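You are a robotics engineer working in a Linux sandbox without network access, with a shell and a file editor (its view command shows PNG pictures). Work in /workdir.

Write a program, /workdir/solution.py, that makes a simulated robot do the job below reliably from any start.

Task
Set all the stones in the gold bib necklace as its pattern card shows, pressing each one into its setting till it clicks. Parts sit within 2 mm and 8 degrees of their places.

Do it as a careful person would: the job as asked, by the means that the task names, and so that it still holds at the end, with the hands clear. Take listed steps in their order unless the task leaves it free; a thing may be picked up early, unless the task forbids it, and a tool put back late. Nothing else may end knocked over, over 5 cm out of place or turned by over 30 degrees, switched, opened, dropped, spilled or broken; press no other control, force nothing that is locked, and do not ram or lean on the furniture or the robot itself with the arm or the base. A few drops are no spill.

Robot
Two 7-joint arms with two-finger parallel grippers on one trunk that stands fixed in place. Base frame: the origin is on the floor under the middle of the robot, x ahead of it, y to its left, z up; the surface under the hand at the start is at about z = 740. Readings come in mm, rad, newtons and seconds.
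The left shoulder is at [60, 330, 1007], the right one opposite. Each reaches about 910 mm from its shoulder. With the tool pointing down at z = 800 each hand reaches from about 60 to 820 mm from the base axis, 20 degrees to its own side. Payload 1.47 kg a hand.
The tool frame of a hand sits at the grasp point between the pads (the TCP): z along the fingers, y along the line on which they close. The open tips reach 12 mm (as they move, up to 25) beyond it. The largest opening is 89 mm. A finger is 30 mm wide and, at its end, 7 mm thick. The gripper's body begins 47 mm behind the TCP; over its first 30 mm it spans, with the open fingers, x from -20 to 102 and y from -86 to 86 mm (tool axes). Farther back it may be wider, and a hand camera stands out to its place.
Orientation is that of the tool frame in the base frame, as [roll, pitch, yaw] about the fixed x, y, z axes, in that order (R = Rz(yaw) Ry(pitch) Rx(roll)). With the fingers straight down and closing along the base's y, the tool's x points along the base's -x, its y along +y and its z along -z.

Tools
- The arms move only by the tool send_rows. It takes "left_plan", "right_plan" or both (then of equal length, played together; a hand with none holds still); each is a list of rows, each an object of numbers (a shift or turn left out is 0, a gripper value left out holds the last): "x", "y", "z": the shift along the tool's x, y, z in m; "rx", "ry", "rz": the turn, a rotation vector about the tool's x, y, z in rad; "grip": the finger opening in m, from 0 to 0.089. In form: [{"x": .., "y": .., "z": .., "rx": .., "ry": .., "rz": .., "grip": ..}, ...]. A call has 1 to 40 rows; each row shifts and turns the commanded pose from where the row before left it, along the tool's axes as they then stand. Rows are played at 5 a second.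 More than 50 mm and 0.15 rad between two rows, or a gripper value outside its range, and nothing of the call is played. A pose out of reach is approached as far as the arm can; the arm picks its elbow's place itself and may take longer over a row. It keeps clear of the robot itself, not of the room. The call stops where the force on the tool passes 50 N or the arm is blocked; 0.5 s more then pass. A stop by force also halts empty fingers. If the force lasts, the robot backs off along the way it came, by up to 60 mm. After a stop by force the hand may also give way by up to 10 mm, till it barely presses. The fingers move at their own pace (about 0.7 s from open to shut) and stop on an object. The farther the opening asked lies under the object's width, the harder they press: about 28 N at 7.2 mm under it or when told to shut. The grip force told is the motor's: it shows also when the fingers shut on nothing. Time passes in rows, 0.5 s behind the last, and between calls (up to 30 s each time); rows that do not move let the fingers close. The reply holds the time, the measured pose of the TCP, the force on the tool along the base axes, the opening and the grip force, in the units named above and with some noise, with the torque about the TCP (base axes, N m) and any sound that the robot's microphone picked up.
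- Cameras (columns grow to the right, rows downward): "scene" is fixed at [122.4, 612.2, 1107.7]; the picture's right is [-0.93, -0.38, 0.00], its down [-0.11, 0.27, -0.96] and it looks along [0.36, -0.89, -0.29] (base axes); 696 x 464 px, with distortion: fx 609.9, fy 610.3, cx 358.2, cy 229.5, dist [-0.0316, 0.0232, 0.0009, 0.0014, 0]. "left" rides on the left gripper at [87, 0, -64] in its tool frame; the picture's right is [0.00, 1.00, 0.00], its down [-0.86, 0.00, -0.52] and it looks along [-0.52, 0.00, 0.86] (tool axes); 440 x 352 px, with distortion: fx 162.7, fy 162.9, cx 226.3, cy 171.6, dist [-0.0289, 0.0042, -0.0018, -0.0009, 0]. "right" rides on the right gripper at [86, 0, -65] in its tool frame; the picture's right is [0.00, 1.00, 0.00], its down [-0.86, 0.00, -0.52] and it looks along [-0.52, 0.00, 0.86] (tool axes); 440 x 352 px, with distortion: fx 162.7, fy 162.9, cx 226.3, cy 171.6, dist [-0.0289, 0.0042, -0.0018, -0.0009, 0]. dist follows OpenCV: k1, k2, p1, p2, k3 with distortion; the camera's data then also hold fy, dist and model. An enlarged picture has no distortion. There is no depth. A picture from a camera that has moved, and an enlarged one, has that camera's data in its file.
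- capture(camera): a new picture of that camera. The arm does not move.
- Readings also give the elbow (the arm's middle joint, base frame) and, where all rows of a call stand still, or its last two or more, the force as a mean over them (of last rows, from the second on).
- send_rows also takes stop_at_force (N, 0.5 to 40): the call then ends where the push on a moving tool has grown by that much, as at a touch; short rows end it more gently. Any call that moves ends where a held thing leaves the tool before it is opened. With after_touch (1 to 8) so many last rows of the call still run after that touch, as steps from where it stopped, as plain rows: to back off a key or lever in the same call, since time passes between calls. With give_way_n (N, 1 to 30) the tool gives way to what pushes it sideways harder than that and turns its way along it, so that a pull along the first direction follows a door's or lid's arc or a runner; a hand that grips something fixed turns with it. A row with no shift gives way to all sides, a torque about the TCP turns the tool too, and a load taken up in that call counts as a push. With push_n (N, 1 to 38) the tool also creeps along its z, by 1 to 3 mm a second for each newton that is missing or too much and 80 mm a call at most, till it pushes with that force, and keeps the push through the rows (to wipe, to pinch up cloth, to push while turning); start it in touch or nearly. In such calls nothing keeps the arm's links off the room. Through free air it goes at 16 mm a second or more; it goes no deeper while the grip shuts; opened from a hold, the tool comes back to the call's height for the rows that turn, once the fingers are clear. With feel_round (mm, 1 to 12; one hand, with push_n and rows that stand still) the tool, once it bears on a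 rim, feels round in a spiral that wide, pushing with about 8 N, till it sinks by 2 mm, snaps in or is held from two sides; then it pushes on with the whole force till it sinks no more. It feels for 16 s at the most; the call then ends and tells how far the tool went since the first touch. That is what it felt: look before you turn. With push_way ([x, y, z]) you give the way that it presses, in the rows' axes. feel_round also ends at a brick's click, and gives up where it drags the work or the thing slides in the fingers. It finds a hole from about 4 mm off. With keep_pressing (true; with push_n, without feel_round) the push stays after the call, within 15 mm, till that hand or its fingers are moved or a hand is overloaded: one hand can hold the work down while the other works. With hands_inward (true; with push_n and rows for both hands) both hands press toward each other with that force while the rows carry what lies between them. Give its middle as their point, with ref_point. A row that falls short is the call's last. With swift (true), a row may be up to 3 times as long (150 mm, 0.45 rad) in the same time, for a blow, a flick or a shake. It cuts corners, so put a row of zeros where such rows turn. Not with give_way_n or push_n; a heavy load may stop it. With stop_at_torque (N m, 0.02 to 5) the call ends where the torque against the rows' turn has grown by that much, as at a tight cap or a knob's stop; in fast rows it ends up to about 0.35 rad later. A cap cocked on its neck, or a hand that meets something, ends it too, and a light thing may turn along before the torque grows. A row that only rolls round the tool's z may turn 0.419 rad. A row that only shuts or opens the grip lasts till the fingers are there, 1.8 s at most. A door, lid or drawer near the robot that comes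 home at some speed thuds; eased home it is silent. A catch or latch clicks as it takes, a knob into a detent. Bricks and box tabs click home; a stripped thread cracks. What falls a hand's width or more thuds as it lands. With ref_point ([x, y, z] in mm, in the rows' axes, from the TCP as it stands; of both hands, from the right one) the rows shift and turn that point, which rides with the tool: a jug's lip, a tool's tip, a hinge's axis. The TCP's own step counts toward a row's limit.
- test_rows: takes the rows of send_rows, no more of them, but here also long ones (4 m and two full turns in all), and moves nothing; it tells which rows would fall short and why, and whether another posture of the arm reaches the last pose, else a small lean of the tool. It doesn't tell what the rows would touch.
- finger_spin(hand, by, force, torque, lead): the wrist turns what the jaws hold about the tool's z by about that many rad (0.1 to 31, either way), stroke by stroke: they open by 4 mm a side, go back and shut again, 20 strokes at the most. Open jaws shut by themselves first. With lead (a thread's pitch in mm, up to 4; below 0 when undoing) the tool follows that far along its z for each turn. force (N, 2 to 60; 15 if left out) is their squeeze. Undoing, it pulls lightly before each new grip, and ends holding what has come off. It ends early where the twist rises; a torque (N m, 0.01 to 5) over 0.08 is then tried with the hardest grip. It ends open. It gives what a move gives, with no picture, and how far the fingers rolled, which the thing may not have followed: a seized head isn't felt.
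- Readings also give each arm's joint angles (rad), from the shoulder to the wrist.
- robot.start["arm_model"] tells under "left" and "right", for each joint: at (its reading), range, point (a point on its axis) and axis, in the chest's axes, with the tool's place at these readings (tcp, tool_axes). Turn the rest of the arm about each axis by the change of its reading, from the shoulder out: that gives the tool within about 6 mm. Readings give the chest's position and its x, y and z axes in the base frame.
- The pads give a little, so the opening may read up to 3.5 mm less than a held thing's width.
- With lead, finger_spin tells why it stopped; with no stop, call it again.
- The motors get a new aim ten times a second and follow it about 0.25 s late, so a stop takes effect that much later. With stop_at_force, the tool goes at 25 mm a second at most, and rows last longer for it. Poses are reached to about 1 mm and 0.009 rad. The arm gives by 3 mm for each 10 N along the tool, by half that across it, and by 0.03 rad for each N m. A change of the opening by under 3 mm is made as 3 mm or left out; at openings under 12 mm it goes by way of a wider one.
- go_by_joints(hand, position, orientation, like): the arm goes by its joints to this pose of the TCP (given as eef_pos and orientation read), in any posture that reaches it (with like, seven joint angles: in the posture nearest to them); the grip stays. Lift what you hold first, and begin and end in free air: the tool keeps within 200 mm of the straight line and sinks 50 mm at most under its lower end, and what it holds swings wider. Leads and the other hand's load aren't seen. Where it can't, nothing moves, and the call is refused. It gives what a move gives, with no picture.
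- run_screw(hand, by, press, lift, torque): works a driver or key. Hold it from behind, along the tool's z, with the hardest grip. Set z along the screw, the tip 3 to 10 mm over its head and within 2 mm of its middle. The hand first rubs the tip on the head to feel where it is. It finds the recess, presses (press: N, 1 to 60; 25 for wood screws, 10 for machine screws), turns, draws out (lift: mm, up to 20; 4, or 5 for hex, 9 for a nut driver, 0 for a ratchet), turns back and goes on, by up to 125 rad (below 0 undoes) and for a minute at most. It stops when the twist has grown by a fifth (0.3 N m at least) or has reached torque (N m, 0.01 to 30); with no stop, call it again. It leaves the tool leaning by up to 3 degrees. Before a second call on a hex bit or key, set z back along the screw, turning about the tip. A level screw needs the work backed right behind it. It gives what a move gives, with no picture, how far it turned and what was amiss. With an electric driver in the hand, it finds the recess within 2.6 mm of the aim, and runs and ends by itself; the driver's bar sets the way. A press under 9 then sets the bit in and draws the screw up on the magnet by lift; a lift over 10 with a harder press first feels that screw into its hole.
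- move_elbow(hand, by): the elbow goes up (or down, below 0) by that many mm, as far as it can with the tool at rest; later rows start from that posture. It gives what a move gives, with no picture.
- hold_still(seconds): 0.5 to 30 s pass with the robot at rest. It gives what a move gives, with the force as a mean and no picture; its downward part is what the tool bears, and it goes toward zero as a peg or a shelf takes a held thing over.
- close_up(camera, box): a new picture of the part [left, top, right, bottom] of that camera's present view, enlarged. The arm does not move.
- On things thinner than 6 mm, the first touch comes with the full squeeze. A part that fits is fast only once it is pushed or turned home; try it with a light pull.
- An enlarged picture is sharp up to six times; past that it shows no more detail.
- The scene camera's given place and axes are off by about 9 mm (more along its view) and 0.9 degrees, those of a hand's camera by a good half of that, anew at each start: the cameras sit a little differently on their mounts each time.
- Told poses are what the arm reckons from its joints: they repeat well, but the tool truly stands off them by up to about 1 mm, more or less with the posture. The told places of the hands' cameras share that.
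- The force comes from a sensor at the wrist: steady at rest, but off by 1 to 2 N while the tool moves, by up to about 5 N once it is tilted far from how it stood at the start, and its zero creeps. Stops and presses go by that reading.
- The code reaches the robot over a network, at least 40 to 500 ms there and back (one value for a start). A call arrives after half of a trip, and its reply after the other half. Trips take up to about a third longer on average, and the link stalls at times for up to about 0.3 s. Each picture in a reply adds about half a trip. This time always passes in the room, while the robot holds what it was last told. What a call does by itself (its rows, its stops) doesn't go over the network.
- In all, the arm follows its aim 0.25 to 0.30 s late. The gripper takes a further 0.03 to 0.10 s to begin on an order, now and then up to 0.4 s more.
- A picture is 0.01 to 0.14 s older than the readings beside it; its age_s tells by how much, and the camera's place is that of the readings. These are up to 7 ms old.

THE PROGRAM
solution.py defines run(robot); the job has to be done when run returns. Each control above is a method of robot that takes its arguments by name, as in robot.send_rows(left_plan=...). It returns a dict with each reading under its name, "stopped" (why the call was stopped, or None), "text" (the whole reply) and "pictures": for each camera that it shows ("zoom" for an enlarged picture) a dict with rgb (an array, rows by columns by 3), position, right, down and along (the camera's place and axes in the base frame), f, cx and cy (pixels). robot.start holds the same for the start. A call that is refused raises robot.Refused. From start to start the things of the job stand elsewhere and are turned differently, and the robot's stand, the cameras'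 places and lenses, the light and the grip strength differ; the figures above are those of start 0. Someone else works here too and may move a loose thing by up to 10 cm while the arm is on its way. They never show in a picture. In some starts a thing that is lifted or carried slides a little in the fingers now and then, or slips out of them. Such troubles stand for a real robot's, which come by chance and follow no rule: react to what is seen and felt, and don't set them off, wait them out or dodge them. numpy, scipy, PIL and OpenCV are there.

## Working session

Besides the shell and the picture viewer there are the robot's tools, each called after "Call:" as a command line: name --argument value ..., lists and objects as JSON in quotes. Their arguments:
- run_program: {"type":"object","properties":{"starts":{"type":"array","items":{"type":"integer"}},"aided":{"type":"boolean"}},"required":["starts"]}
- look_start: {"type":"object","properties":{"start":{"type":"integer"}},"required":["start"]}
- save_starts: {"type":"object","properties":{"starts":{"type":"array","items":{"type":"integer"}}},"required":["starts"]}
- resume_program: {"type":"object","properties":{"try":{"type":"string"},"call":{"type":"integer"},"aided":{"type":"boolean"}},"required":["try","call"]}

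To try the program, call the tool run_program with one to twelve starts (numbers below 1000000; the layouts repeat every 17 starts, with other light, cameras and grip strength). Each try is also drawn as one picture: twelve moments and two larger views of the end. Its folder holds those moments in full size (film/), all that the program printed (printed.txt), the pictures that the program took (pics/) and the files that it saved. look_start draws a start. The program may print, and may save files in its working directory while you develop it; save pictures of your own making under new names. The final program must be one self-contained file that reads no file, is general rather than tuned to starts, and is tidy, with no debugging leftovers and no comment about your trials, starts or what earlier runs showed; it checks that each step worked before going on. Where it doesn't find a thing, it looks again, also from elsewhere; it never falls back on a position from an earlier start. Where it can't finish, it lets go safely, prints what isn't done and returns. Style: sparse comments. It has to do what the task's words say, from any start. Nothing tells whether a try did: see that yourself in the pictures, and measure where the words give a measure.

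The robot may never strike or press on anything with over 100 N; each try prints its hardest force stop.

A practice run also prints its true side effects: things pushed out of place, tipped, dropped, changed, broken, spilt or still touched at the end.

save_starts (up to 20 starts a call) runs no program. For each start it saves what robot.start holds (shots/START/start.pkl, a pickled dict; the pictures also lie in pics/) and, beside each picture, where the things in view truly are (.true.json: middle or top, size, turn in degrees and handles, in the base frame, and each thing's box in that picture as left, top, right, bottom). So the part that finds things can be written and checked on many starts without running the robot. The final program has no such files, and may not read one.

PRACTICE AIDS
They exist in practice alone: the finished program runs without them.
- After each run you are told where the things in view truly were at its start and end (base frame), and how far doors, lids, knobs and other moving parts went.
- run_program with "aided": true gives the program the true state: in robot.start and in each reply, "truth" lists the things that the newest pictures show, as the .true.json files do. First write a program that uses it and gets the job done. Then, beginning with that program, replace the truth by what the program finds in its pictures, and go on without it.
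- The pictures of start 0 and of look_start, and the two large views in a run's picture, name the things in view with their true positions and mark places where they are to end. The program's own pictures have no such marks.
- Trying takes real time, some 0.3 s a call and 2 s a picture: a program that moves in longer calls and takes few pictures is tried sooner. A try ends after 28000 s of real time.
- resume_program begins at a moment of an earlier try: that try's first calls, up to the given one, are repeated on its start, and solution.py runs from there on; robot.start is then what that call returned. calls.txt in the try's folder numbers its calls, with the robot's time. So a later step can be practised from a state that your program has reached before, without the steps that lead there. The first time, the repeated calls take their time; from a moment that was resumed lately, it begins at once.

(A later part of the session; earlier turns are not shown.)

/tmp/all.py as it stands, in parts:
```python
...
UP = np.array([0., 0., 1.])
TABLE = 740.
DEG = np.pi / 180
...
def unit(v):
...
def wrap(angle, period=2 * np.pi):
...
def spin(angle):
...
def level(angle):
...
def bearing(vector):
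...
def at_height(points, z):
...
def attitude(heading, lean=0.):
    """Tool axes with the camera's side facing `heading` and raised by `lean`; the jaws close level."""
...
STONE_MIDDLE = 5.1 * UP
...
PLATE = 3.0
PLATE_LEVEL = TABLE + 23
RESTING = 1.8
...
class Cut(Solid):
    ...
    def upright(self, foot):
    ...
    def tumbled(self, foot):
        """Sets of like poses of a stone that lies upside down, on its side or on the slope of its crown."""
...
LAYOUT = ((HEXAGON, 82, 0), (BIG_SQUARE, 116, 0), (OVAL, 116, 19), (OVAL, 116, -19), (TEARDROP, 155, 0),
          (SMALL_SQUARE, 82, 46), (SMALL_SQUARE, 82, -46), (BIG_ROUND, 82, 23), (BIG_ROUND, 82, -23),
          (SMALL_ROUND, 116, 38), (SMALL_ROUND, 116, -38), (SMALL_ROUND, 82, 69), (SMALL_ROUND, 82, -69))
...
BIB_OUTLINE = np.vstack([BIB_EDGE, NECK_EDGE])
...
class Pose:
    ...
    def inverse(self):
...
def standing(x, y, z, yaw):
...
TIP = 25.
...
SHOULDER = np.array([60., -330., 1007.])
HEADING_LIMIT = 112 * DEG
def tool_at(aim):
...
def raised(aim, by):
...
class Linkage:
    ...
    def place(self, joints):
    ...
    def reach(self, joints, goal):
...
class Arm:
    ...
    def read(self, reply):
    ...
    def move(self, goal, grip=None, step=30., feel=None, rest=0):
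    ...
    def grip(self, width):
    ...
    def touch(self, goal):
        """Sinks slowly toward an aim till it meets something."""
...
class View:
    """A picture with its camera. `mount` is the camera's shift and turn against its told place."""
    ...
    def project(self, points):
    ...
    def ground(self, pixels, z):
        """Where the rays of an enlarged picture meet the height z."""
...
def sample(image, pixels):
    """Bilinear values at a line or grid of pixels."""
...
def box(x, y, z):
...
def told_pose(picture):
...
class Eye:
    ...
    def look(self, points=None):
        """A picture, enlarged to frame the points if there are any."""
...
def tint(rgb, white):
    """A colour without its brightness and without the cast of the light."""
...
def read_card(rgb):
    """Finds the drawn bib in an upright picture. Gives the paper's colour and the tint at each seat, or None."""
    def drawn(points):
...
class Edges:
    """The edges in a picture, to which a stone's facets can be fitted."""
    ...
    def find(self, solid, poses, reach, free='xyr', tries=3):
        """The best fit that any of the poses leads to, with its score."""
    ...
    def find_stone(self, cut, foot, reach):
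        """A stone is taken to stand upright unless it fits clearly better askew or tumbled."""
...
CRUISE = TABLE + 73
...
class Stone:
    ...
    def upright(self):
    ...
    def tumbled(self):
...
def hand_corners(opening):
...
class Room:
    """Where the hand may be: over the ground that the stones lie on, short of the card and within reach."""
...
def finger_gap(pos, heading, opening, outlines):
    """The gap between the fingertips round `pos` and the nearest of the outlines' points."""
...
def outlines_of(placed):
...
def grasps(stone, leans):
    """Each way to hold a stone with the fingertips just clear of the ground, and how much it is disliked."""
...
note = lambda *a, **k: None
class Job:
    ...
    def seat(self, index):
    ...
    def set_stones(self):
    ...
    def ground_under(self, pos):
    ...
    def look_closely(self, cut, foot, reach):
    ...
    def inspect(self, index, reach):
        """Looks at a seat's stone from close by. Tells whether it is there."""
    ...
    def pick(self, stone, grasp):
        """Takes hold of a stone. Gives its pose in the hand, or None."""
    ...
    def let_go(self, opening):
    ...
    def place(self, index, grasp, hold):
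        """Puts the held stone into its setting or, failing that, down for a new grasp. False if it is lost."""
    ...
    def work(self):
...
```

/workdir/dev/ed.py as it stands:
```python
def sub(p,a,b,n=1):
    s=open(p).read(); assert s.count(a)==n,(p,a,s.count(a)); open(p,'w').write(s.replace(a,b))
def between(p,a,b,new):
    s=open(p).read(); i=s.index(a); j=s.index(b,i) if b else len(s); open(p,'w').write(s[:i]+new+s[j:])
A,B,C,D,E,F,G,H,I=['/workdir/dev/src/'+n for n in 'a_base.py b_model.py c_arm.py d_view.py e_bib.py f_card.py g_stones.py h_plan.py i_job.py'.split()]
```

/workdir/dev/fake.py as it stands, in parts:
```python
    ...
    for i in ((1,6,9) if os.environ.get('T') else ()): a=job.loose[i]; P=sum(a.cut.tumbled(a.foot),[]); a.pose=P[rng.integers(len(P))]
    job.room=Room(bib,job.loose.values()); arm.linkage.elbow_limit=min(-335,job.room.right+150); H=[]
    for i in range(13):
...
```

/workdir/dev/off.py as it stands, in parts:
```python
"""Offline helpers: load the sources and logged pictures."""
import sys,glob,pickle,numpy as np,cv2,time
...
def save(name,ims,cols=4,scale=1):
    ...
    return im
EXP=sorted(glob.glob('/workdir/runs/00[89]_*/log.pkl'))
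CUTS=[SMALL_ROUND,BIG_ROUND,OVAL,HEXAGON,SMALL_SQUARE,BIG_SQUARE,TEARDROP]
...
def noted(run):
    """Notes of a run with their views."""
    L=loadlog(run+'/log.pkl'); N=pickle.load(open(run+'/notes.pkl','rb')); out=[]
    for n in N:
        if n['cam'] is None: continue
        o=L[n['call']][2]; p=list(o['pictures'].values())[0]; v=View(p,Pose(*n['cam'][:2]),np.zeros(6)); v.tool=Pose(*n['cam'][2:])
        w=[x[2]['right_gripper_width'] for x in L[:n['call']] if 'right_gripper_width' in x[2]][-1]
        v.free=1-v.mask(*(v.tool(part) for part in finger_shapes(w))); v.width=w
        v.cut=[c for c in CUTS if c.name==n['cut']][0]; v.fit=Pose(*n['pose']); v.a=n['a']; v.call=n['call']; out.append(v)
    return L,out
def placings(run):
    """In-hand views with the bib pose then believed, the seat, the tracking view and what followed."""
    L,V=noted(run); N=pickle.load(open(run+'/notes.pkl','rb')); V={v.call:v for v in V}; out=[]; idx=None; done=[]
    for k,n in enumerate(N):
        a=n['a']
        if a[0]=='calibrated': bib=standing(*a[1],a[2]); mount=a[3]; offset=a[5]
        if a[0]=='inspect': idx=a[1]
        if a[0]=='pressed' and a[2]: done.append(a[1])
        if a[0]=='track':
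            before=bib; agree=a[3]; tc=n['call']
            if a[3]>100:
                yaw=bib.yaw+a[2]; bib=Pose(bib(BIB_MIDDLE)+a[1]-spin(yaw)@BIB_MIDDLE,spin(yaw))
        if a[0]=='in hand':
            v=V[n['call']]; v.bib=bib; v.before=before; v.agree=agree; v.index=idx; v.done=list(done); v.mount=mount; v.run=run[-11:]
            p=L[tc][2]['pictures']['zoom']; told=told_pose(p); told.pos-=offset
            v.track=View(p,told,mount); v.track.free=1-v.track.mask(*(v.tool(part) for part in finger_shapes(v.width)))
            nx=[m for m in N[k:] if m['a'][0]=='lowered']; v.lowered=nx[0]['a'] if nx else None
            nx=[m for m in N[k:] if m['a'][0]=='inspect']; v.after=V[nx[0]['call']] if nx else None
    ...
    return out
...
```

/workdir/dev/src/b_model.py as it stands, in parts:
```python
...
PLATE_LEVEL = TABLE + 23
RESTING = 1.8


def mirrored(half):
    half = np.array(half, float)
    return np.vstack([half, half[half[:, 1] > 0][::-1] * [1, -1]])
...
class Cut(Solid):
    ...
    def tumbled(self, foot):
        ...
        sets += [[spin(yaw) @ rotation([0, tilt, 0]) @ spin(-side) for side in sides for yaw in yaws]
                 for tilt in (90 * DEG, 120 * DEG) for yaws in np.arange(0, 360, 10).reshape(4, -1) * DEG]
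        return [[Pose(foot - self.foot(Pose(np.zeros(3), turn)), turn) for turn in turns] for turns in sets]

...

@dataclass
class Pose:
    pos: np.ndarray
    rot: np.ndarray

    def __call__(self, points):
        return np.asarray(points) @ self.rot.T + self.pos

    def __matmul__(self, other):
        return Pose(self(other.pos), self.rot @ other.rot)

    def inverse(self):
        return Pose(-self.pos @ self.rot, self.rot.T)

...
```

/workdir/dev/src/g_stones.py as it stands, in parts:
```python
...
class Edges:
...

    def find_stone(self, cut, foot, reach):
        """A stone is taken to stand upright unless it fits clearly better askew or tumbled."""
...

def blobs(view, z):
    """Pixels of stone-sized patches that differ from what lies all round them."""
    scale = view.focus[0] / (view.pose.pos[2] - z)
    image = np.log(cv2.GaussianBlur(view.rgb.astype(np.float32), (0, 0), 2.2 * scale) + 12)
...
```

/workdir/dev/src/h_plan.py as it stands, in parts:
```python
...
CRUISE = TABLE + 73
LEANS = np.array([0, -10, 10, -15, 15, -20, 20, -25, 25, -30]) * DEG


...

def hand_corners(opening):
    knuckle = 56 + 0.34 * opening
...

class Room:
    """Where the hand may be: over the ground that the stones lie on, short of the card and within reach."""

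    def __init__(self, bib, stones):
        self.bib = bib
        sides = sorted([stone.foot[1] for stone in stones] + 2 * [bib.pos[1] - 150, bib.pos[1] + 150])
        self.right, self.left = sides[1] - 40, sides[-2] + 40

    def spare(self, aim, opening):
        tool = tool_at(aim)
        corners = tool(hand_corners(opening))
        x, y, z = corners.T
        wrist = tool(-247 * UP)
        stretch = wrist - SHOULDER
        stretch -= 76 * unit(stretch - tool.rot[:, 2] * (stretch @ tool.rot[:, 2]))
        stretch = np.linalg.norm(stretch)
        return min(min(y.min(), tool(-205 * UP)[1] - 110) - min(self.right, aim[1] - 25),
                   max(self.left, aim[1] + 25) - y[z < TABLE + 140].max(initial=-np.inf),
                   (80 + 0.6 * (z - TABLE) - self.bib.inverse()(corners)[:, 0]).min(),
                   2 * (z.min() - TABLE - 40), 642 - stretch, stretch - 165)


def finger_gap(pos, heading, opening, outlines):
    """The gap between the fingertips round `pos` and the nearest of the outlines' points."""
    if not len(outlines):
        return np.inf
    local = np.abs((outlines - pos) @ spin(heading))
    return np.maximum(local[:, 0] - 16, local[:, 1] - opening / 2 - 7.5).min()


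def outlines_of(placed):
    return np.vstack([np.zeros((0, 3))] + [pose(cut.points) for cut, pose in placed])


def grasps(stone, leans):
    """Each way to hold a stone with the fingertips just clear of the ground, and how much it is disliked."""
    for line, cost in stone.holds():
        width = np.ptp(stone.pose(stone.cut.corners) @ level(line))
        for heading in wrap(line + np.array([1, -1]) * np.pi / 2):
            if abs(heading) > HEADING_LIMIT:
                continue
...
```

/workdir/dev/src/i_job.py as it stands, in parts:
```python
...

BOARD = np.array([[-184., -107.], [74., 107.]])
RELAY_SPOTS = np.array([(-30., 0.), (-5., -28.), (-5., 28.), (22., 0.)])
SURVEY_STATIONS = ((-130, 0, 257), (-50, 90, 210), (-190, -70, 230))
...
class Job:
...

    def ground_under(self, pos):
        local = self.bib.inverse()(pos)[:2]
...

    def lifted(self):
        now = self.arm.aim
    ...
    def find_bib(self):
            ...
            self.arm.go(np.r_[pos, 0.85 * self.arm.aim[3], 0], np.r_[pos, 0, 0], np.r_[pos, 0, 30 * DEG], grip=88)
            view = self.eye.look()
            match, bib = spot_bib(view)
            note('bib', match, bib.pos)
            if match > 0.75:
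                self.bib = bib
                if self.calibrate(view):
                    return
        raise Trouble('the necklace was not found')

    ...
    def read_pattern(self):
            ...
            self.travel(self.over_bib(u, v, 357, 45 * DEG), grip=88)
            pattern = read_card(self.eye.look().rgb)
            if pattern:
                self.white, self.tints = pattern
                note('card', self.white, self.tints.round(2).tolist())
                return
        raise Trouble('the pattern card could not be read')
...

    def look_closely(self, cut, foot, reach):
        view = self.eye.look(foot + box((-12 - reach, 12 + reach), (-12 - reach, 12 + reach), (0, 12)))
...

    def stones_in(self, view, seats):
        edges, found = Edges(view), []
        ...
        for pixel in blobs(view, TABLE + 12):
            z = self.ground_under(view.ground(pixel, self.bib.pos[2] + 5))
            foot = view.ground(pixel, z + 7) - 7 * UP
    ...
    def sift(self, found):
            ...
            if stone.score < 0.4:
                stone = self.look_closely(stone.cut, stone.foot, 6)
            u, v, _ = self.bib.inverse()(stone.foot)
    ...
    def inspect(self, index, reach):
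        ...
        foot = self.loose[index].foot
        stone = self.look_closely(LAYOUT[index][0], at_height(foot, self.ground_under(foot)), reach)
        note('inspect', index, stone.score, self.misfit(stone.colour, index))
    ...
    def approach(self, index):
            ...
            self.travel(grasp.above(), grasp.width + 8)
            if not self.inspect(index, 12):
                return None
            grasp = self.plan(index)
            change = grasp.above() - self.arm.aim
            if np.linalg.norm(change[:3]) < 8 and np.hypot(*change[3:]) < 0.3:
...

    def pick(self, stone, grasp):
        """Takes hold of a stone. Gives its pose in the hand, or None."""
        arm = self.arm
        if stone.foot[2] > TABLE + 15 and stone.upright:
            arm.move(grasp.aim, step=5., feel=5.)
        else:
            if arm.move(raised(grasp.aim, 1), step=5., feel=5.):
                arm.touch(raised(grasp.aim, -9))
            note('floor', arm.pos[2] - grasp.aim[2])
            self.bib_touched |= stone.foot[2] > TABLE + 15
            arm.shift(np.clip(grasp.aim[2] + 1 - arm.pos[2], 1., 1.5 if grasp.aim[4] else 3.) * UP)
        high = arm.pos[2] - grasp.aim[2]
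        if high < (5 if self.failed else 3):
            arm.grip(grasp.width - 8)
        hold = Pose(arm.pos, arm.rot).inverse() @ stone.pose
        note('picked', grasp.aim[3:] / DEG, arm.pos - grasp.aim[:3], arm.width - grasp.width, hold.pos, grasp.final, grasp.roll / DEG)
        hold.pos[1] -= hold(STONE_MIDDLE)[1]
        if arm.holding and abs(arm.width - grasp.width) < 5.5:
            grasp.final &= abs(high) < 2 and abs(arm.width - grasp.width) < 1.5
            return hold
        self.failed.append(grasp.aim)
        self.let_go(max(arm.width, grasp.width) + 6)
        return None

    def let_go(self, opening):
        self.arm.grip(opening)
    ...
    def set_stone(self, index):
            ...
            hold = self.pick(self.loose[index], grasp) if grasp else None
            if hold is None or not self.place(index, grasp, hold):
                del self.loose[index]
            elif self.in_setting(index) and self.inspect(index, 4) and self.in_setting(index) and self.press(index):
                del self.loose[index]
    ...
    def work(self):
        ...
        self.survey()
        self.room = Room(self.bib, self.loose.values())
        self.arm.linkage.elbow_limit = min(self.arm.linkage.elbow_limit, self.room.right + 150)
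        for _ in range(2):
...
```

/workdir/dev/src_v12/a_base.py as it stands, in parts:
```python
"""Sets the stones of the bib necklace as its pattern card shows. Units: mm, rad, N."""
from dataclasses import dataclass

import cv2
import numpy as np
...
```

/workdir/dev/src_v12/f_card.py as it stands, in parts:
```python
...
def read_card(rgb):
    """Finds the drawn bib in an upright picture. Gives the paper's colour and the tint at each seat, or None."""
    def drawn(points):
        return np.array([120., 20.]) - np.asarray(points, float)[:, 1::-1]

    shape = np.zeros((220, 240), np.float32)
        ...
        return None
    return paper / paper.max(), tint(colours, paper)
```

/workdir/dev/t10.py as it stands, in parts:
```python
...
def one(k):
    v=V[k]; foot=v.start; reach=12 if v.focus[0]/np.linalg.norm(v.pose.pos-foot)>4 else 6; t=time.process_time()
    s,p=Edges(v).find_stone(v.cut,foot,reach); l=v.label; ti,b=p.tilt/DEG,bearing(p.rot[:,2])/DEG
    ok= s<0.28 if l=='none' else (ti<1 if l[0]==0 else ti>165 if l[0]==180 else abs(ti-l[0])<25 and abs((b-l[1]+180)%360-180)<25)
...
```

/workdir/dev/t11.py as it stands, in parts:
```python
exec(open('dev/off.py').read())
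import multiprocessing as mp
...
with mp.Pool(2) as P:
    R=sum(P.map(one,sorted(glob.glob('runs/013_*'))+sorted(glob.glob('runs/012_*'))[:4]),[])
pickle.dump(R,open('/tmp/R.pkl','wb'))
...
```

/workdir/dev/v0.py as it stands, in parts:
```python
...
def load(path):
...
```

View /tmp/a.png

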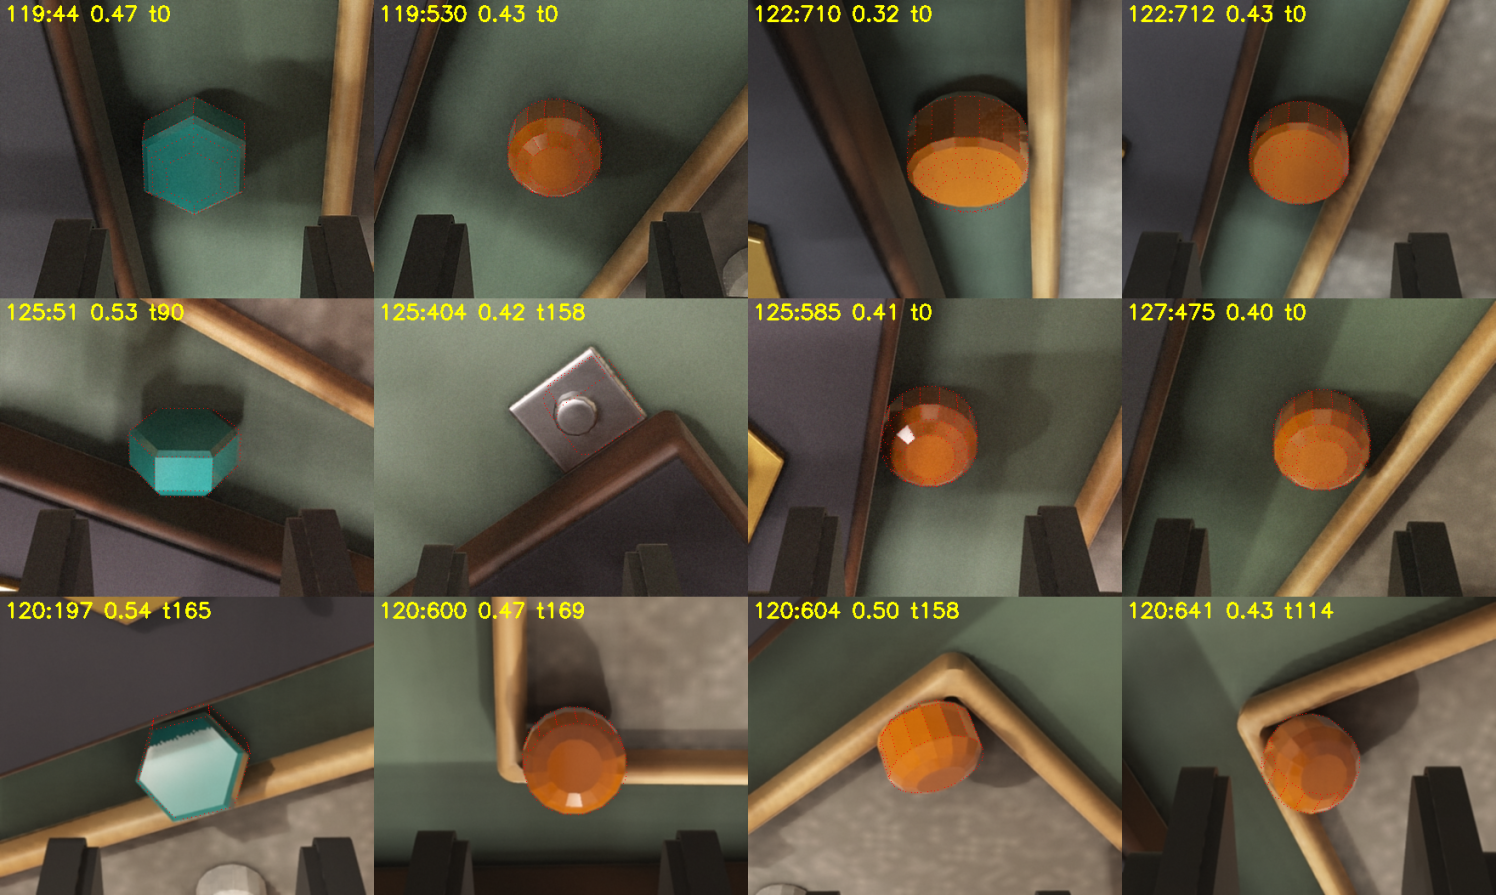

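```bash
cd /workdir; cat > dev/t12.py <<'E'
exec(open('dev/off.py').read())
ims=[]
for run in sorted(glob.glob('runs/012_*'))+sorted(glob.glob('runs/013_*')):
    L=pickle.load(open(run+'/log.pkl','rb')); N=pickle.load(open(run+'/notes.pkl','rb'))
    cal=[n['a'] for n in N if n['a'][0]=='calibrated'][-1]; c=[n['call'] for n in N if n['a'][0]=='card'][0]
    p=L[c][2]['pictures']['right']; p['rgb']=cv2.imdecode(p['png'],1); told=told_pose(p); told.pos-=cal[5]; v=View(p,told,cal[3])
    us,vs=np.mgrid[330:20:-1,330:-330:-1]
    im=sample(v.rgb,v.project(np.dstack([us+cal[1][0],vs+cal[1][1],0*us+742.])))
    for u in (85,180): cv2.line(im,(0,330-u),(660,330-u),(255,0,0))
    for w in (-180,-100,0,100,180): cv2.line(im,(330-w,0),(330-w,310),(0,0,255))
    cv2.putText(im,run[-3:],(5,300),0,1,(255,255,0),2); ims.append(im)
save('/tmp/a.png',ims,4,0.6)
E
python3 dev/t12.py
```

```text
(no output)
```

View /tmp/a.png

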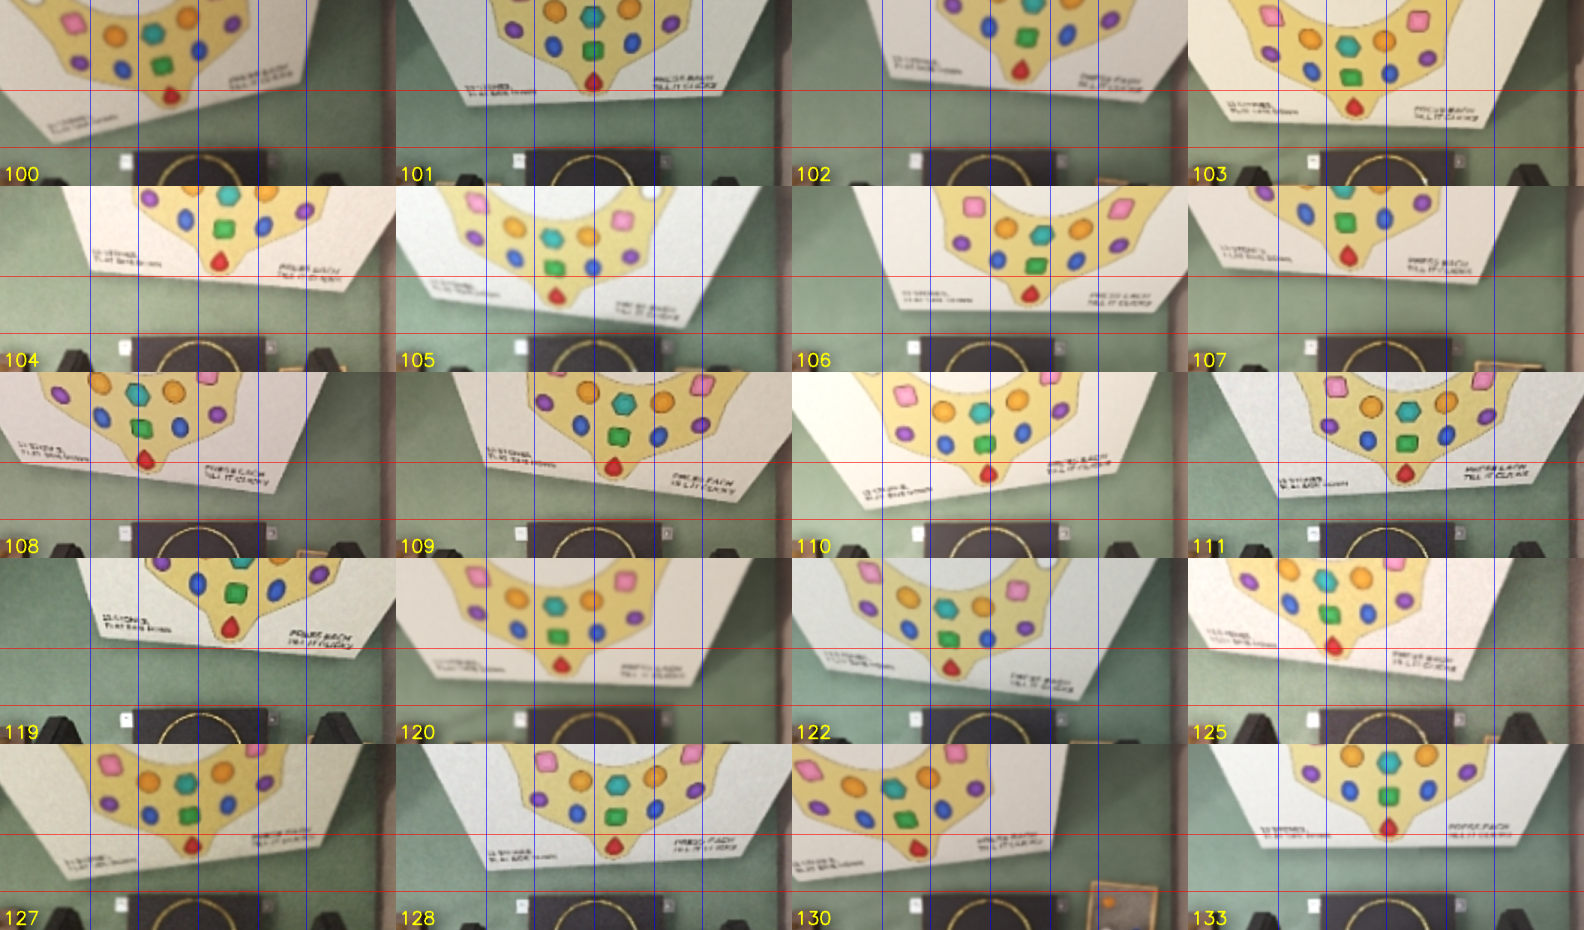

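```bash
cd /workdir; cp -r dev/src dev/src_v13; python3 - <<'E'
exec(open('dev/ed.py').read())
sub(B,"RESTING = 1.8\n","""RESTING = 1.8
BOARD = np.array([[-184., -107.], [74., 107.]])
BOARD_TOP = PLATE_LEVEL - PLATE
TRAY_FLOOR, TRAY_RIM = TABLE + 4, TABLE + 9
""")
sub(B,"for tilt in (90 * DEG, 120 * DEG) for","for tilt in np.array([65, 90, 120]) * DEG for")
sub(F,'''"""Finds the drawn bib in an upright picture. Gives the paper's colour and the tint at each seat, or None."""''',
'''"""Finds the drawn bib in an upright picture.

    Gives the paper's colour, the tint at each seat and two pixels of the card's lower edge, or None.
    """''')
sub(F,"    return paper / paper.max(), tint(colours, paper)\n","""    foot = cv2.perspectiveTransform(drawn([(-182, 90), (-182, -90)])[None], best_warp)[0]
    return paper / paper.max(), tint(colours, paper), foot
""")
between(G,"    def find_stone(self","\n\ndef blobs",'''    def find_stone(self, cut, feet, reach, sure):
        """A stone is taken to stand upright if it scores over `sure`, or unless it fits clearly better otherwise."""
        best = max((self.find(cut, cut.upright(foot), reach) for foot in feet), key=lambda fit: fit[0])
        if best[0] < sure:
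            bar = 1.15 * self.evidence(cut, *best)
            for poses in (poses for foot in feet for poses in [cut.upright(foot)] + cut.tumbled(foot)):
                score, pose = self.find(cut, poses, reach, 'xyrab', tries=2)
                evidence = self.evidence(cut, score, pose)
                if evidence > bar and pose.tilt > 3 * DEG and score > (0.4 if pose.tilt > 45 * DEG else 0.3):
                    best, bar = (score, pose), evidence
        return best
''')
between(H,"@dataclass\nclass Grasp","def hand_corners",'''@dataclass
class Grasp:
    aim: np.ndarray
    width: float
    slack: float  # how much higher than aimed the jaws would still hold
    roll: float  # by leaning this much more, the hand turns the stone's crown upward
    final: bool  # the stone can go to its seat without being put down

    def above(self):
        return np.r_[self.aim[:2], max(CRUISE, self.aim[2] + 15), self.aim[3:]]


''')
between(H,"class Room:","def finger_gap",'''class Room:
    """Where the hand may be: over the ground that the stones lie on, short of the card and within reach."""

    def __init__(self, board, card):
        self.board, self.card = board, card
        self.right, self.left = board.pos[1] - 190, board.pos[1] + 190

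    def include(self, stones):
        sides = sorted(stone.foot[1] for stone in stones)
        self.right = min([self.right] + [side - 40 for side in sides[1:]])
        self.left = max([self.left] + [side + 40 for side in sides[:-1]])

    def off_board(self, points):
        """How far points lie beside the board; below 0 over it."""
        local = self.board.inverse()(points)[..., :2]
        return np.maximum(BOARD[0] - local, local - BOARD[1]).max(-1)

    def off_card(self, points):
        """How far points lie before the card, which leans back, or beside it."""
        x, y, z = self.card.inverse()(points).T
        return np.maximum(0.55 * z - x, np.abs(y) - CARD_WIDTH / 2)

    def spare(self, aim, opening):
        tool = tool_at(aim)
        corners = tool(hand_corners(opening))
        _, y, z = corners.T
        wrist = tool(-247 * UP)
        stretch = wrist - SHOULDER
        stretch -= 76 * unit(stretch - tool.rot[:, 2] * (stretch @ tool.rot[:, 2]))
        stretch = np.linalg.norm(stretch)
        return min(min(y.min(), tool(-205 * UP)[1] - 110) - min(self.right, aim[1] - 25),
                   max(self.left, aim[1] + 25) - y[z < TABLE + 140].max(initial=-np.inf),
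                   self.off_card(corners).min() - 15, 2 * (z.min() - TABLE - 40), 642 - stretch, stretch - 165)

    def cramp(self, stone, aim, opening):
        """How deep the fingers would cut into the board, or into a tray that may stand close behind the stone."""
        finger = FINGER + [0, opening / 2, 0]
        points = tool_at(aim)(np.vstack([finger, finger * [1, -1, 1]]))
        away, behind = self.off_board(points), self.off_board(stone.pose(stone.cut.corners)).max()
        depth = max(0, np.minimum(1.5 - away, BOARD_TOP - points[:, 2]).max())
        if stone.foot[2] < TABLE + 2 and behind < 75:
            depth += max(0, np.minimum(away - behind, TRAY_RIM - points[:, 2]).max()) / 2
        return depth


''')
sub(H,"LEANS = np.array([0, -10, 10, -15, 15, -20, 20, -25, 25, -30]) * DEG\n","""CARD_WIDTH = 420.
LEANS = np.array([0, -10, 10, -15, 15, -20, 20, -25, 25, -30]) * DEG
FINGER = np.array([(x, side * (7.5 + up / 5), TIP - up)
                   for x in range(-15, 16, 5) for side in (0, 1) for up in range(0, 25, 4)])
""")
between(H,"def grasps(",None,'''def grasps(stone, leans, board):
    """Each way to hold a stone with the fingertips just clear of the ground, and how much it is disliked.

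    Beside the stone's own lines, those of the board are offered: they may be the only ones with room.
    """
    holds = stone.holds()
    for rank, (line, cost) in enumerate(holds + [(board.yaw, 15.), (board.yaw + np.pi / 2, 15.)]):
        width, true = np.ptp(stone.pose(stone.cut.corners) @ level(line)), rank < len(holds)
        for heading in wrap(line + np.array([1, -1]) * np.pi / 2):
            roll = 0.
            if true and stone.tumbled and stone.pose.rot[:, 2] @ level(heading) > -0.4:
                roll = (78 if stone.pose.tilt > 150 * DEG else 50) * DEG
            for lean, shift in product(leans, (0, -5, 5, -9, 9)):
                along = shift - np.sign(lean) * (4 if 0 < roll < 60 * DEG else 8)
                rise = 1.3 + (15 + along * np.sign(lean)) * np.sin(abs(lean)) if lean else 3.
                slack = (9 if stone.tumbled else 6.5) - rise
                if abs(heading) < HEADING_LIMIT and abs(along) < 14 and slack > 1:
                    pos = stone.foot + rise * UP - attitude(heading, lean) @ [along, 0, TIP]
                    yield Grasp(np.r_[pos, heading, lean], width, slack, roll * (lean + roll < 51 * DEG),
                                final=true and stone.upright and not lean and not shift), cost + 0.8 * abs(shift)


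def choose_grasp(stone, others, room, now, seat, neighbours, failed):
    """The best grasp for a stone. Those like the aims in `failed` are avoided."""
    around, beside = outlines_of(others), outlines_of(neighbours)
    ready = stone.upright and stone.foot[2] > BOARD_TOP - 5
    options = []
    for grasp, cost in grasps(stone, [0.] if ready else LEANS, room.board):
        heading, lean = grasp.aim[3:]
        opening, tip = grasp.width + 8, tool_at(grasp.aim)(TIP * UP)
        cost += 25 * abs(lean + grasp.roll / 2) - 50 * bool(grasp.roll) + abs(heading - now[3])
        cost += 2 * max(0, -room.spare(grasp.aim, opening)) + 12 * room.cramp(stone, grasp.aim, opening)
        cost += 6 * max(0, 2 - finger_gap(tip, heading, opening, around))
        cost += sum(np.interp(np.linalg.norm(aim - grasp.aim), (0, 6, 40), (35, 12, 0)) * np.cos(heading - aim[3]) ** 4
                    for aim in failed)
        heading += wrap(seat.yaw - stone.pose.yaw, stone.cut.period)
        direct = 3 * abs(heading) + 6 * max(0, 2.5 - finger_gap(seat.pos, heading, grasp.width + 4, beside))
        detour = 100 + 10 * abs(heading) if ready else 6
        grasp.final &= abs(heading) < HEADING_LIMIT and direct < detour
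        options.append((cost + (direct if grasp.final else detour), grasp))
    return min(options, key=lambda option: option[0])[1]
''')
sub(A,"from dataclasses import dataclass\n","from dataclasses import dataclass\nfrom itertools import product\n")
sub(I,"BOARD = np.array([[-184., -107.], [74., 107.]])\n","")
between(I,"    def ground_under","    def lifted",'''    def grounds_under(self, pos):
        """The heights that a stone at this place may lie on, the likeliest first."""
        if cv2.pointPolygonTest(BIB_OUTLINE.astype(np.float32), tuple(self.bib.inverse()(pos)[:2]), False) > 0:
            return [PLATE_LEVEL + RESTING]
        away = self.room.off_board(pos)
        return [BOARD_TOP] if away < 0 else [TABLE, TRAY_FLOOR] if away < 35 else [TRAY_FLOOR, TABLE]

''')
sub(I,'''            pattern = read_card(self.eye.look().rgb)
            if pattern:
                self.white, self.tints = pattern
                note('card', self.white, self.tints.round(2).tolist())
''','''            view = self.eye.look()
            pattern = read_card(view.rgb)
            if pattern:
                self.white, self.tints, foot = pattern
                left, right = view.ground(foot, TABLE)
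                self.room = Room(self.bib, Pose((left + right) / 2, spin(bearing(left - right) - np.pi / 2)))
                note('card', self.room.card.pos - self.bib.pos, self.room.card.yaw / DEG)
''')
between(I,"    def look_closely","    def stones_in",'''    def look_closely(self, cut, feet, reach):
        """Beside the board a stone can only have fallen, so there it is tried in every pose."""
        view = self.eye.look(feet[0] + box((-12 - reach, 12 + reach), (-12 - reach, 12 + reach), (0, 12)))
        sure = 0.62 if 0 < self.room.off_board(feet[0]) < 42 or self.failed else 0.42
        stone = self.stone(view, cut, *Edges(view).find_stone(cut, feet, reach, sure))
        note('close', cut.name, stone.score, stone.foot, stone.foot - feet[0], stone.pose.tilt / DEG,
             view=view, cut=cut, pose=stone.pose)
        return stone

    def may_lie_at(self, pos):
        """Rules out the set stones, those drawn on the card and what is far from the work."""
        u, v, _ = self.bib.inverse()(pos)
        return (abs(v) < 320 and -340 < u < 200 and self.room.off_card(pos) > 10
                and all(np.linalg.norm((pos - seat.pos)[:2]) > 10 for _, seat in self.set_stones()))

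''')
sub(I,"z = self.ground_under(view.ground(pixel, self.bib.pos[2] + 5))","z = self.grounds_under(view.ground(pixel, PLATE_LEVEL + 5))[0]")
sub(I,"self.look_closely(stone.cut, stone.foot, 6)","self.look_closely(stone.cut, [stone.foot], 6)")
sub(I,"self.look_closely(LAYOUT[index][0], at_height(foot, self.ground_under(foot)), reach)","self.look_closely(LAYOUT[index][0], [at_height(foot, z) for z in self.grounds_under(foot)], reach)")
sub(I,"""            if not self.inspect(index, 12):
                return None
""","""            if not self.inspect(index, 12):
                self.failed.append(grasp.aim)
                return None
""")
between(I,"    def pick(self","    def let_go",'''    def pick(self, stone, grasp):
        """Takes hold of a stone. Gives its pose in the hand, or None."""
        arm, on_board = self.arm, stone.foot[2] > BOARD_TOP - 5
        if on_board and stone.upright:
            arm.move(grasp.aim, step=5., feel=5.)
        else:
            if arm.move(raised(grasp.aim, 1), step=5., feel=5.):
                arm.touch(raised(grasp.aim, -9))
            note('floor', arm.pos[2] - grasp.aim[2])
            self.bib_touched |= on_board
            arm.shift(np.clip(grasp.aim[2] + 1 - arm.pos[2], 1., 1.5 if grasp.aim[4] else 3.) * UP)
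        high = arm.pos[2] - grasp.aim[2]
        if high < grasp.slack:
            arm.grip(max(0, grasp.width - (8 if grasp.final else 14)))
        hold = Pose(arm.pos, arm.rot).inverse() @ stone.pose
        note('picked', grasp.aim[3:] / DEG, arm.pos - grasp.aim[:3], arm.width - grasp.width, hold.pos, grasp.final, grasp.roll / DEG, arm.holding)
        hold.pos[1] -= hold(STONE_MIDDLE)[1]
        if arm.holding and -10 < arm.width - grasp.width < 4.5:
            grasp.final &= abs(high) < 2 and abs(arm.width - grasp.width) < 1.5
            return hold
        self.failed.append(grasp.aim)
        self.let_go(max(arm.width, grasp.width) + 6)
        return None

''')
sub(I,"""            if hold is None or not self.place(index, grasp, hold):
                del self.loose[index]
""","""            if grasp and not hold:
                continue
            if not grasp or not self.place(index, grasp, hold):
                del self.loose[index]
""")
sub(I,"        self.room = Room(self.bib, self.loose.values())\n","        self.room.include(self.loose.values())\n")
E
cat > dev/t12.py <<'E'
exec(open('dev/off.py').read())
ims=[]
for run in sorted(glob.glob('runs/012_*'))+sorted(glob.glob('runs/013_*')):
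    L=pickle.load(open(run+'/log.pkl','rb')); N=pickle.load(open(run+'/notes.pkl','rb'))
    cal=[n['a'] for n in N if n['a'][0]=='calibrated'][-1]; c=[n['call'] for n in N if n['a'][0]=='card'][0]
    p=L[c][2]['pictures']['right']; p['rgb']=cv2.imdecode(p['png'],1); told=told_pose(p); told.pos-=cal[5]; v=View(p,told,cal[3])
    us,vs=np.mgrid[330:20:-1,330:-330:-1]
    im=sample(v.rgb,v.project(np.dstack([us+cal[1][0],vs+cal[1][1],0*us+740.])))
    left,right=v.ground(read_card(v.rgb)[2],TABLE); card=Pose((left + right) / 2, spin(bearing(left - right) - np.pi / 2))
    a,b=[(int(330-q[1]),int(330-q[0])) for q in card([[0,210,0],[0,-210,0]])-cal[1]]; cv2.line(im,a,b,(255,0,0),2)
    print(run[-3:],(card.pos-cal[1])[:2].round(),round(card.yaw/DEG),end='; ')
    cv2.putText(im,run[-3:],(5,300),0,1,(255,255,0),2); ims.append(im)
save('/tmp/a.png',ims,4,0.6)
E
python3 dev/t12.py; grep -n "0.6 \* (z" -r dev/src_v13
```

```text
100 [145.  37.] 14; 101 [166.   0.] 2; 102 [186. -46.] -6; 103 [125.  49.] -2; 104 [178. -36.] -6; 105 [126.  57.] -8; 106 [126. -62.] -1; 107 [186.  59.] -4; 108 [159.  83.] -8; 109 [145. -29.] -8; 110 [137.  -2.] 8; 111 [137. -32.] 3; 119 [184. -49.] -5; 120 [128.  51.] -2; 122 [125.  61.] -8; 125 [160.  82.] -8; 127 [134.   7.] 8; 128 [137. -33.] 3; 130 [132. 110.] 7; 133 [169.  -7.] 0; dev/src_v13/h_plan.py:72:                   (80 + 0.6 * (z - TABLE) - self.bib.inverse()(corners)[:, 0]).min(),
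```

View /tmp/a.png

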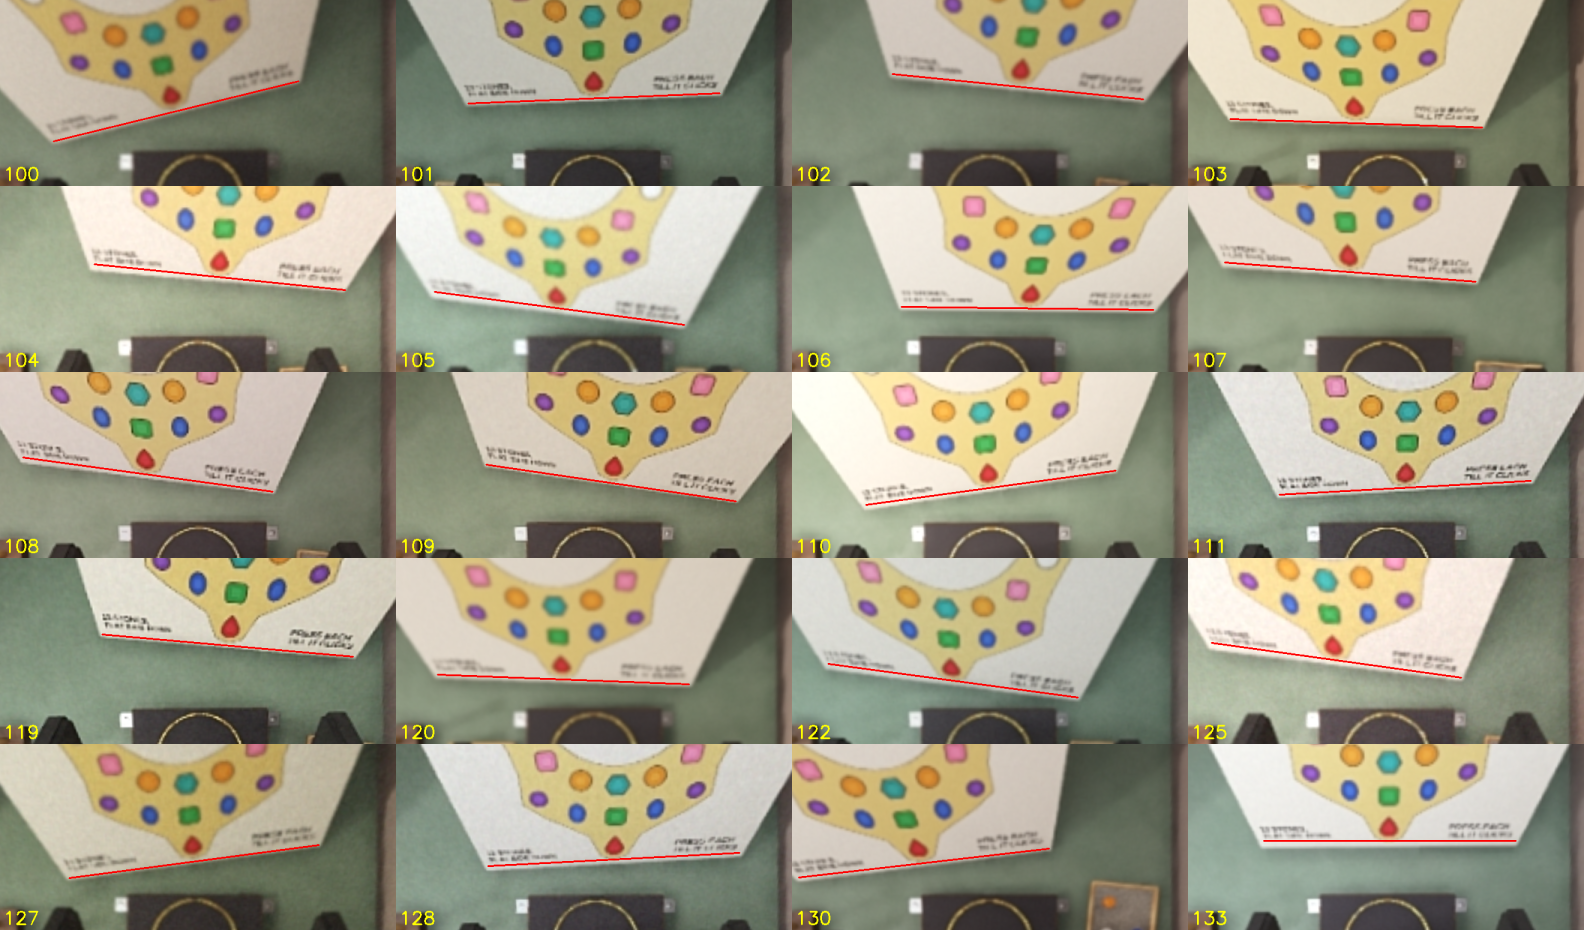

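```bash
cd /workdir; cat > /tmp/t.py <<'E'
exec(open('dev/off.py').read())
src=open('dev/src/f_card.py').read().replace("[(-182, 90), (-182, -90)]","[(-182, 90), (-182, -90),(-40,0)]"); exec(src)
for run in sorted(glob.glob('runs/012_*')):
    L=pickle.load(open(run+'/log.pkl','rb')); N=pickle.load(open(run+'/notes.pkl','rb'))
    cal=[n['a'] for n in N if n['a'][0]=='calibrated'][-1]; c=[n['call'] for n in N if n['a'][0]=='card'][0]
    p=L[c][2]['pictures']['right']; p['rgb']=cv2.imdecode(p['png'],1); told=told_pose(p); told.pos-=cal[5]; v=View(p,told,cal[3])
    px=read_card(v.rgb)[2]; left,right=v.ground(px[:2],TABLE); card=Pose((left + right) / 2, spin(bearing(left - right) - np.pi / 2)); s=np.linalg.norm(left-right)/180
    A=np.arange(0,70)*DEG; P=card(142*s*np.c_[np.sin(A),0*A,np.cos(A)]); d=np.linalg.norm(v.project(P)-px[2],axis=1); print(round(s,2),d.argmin(),d.min().round(1),end='; ')
E
python3 /tmp/t.py; echo; sed -i 's/find_stone(v.cut,foot,reach)/find_stone(v.cut,[foot],reach,float(sys.argv[1]))/' dev/t10.py
python3 - <<'E'
exec(open('/workdir/dev/ed.py').read())
sub('/workdir/dev/fake.py',"job.room=Room(bib,job.loose.values());","job.room=Room(bib,standing(O[0]+rng.uniform(125,185),O[1]+rng.uniform(-60,100),740,rng.uniform(-8,8)*DEG)); job.room.include(job.loose.values());")
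E
OMP_NUM_THREADS=1 python3 dev/fake.py
```

```text
1.42 30 0.9; 1.41 29 0.3; 1.4 29 0.2; 1.42 30 0.6; 1.41 27 3.0; 1.39 27 1.4; 1.4 30 0.8; 1.4 29 0.6; 1.4 29 1.3; 1.42 30 0.4; 1.41 29 2.1; 1.4 29 0.8; 
0 [ 520 -175] wall-limit -362 elbow -324.0 -346.0 -210.0 z 1226.0 swings 20 miss 0.0 J 0.22 cpu 6
1 [ 720 -175] wall-limit -362 elbow -324.0 -323.0 -176.0 z 1096.0 swings 7 miss 0.0 J 0.16 cpu 5
2 [ 720 -175] wall-limit -362 elbow -334.0 -328.0 -135.0 z 1072.0 swings 4 miss 0.0 J 0.11 cpu 5
3 [ 620 -275] wall-limit -462 elbow -334.0 -354.0 -236.0 z 1216.0 swings 10 miss 0.0 J 0.12 cpu 7
4 [ 720 -175] wall-limit -362 elbow -320.0 -329.0 -180.0 z 1070.0 swings 7 miss 0.0 J 0.14 cpu 6
5 [ 720 -175] wall-limit -362 elbow -318.0 -325.0 -171.0 z 1108.0 swings 6 miss 0.0 J 0.23 cpu 5
6 [ 720 -275] wall-limit -462 elbow -328.0 -394.0 -243.0 z 1136.0 swings 5 miss 0.0 J 0.38 cpu 5
7 [ 720 -275] wall-limit -462 elbow -334.0 -382.0 -210.0 z 1141.0 swings 7 miss 0.0 J 0.28 cpu 7
8 [ 620 -175] wall-limit -362 elbow -321.0 -343.0 -152.0 z 1149.0 swings 13 miss 0.0 J 0.08 cpu 7
9 [ 670 -225] wall-limit -412 elbow -326.0 -338.0 -148.0 z 1144.0 swings 9 miss 0.0 J 0.17 cpu 4
10 [ 670 -175] wall-limit -362 elbow -332.0 -336.0 -131.0 z 1126.0 swings 9 miss 0.0 J 0.07 cpu 6
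11 [ 670 -175] wall-limit -362 elbow -333.0 -334.0 -172.0 z 1124.0 swings 7 miss 0.0 J 0.19 cpu 6
12 [ 720 -175] wall-limit -362 elbow -318.0 -325.0 -180.0 z 1070.0 swings 7 miss 0.0 J -0.41 cpu 5
13 [ 670 -225] wall-limit -412 elbow -334.0 -378.0 -147.0 z 1143.0 swings 9 miss 0.0 J 0.05 cpu 4
14 [ 670 -275] wall-limit -462 elbow -327.0 -386.0 -219.0 z 1189.0 swings 10 miss 0.0 J 0.31 cpu 5
15 [ 520 -175] wall-limit -362 elbow -318.0 -337.0 -205.0 z 1206.0 swings 22 miss 0.0 J 0.11 cpu 6
16 [ 770 -225] wall-limit -412 elbow -325.0 -301.0 -141.0 z 1032.0 swings 5 miss 0.0 J 0.11 cpu 6
```

```bash
cd /workdir; OMP_NUM_THREADS=1 python3 dev/t10.py 0.62
```

```text
True 104 28 small round (0, 0) 0.32 0 0
True 105 35 small round (0, 0) 0.31 0 0
141.0 141 1.0453347216312057 2.468536757999999
```

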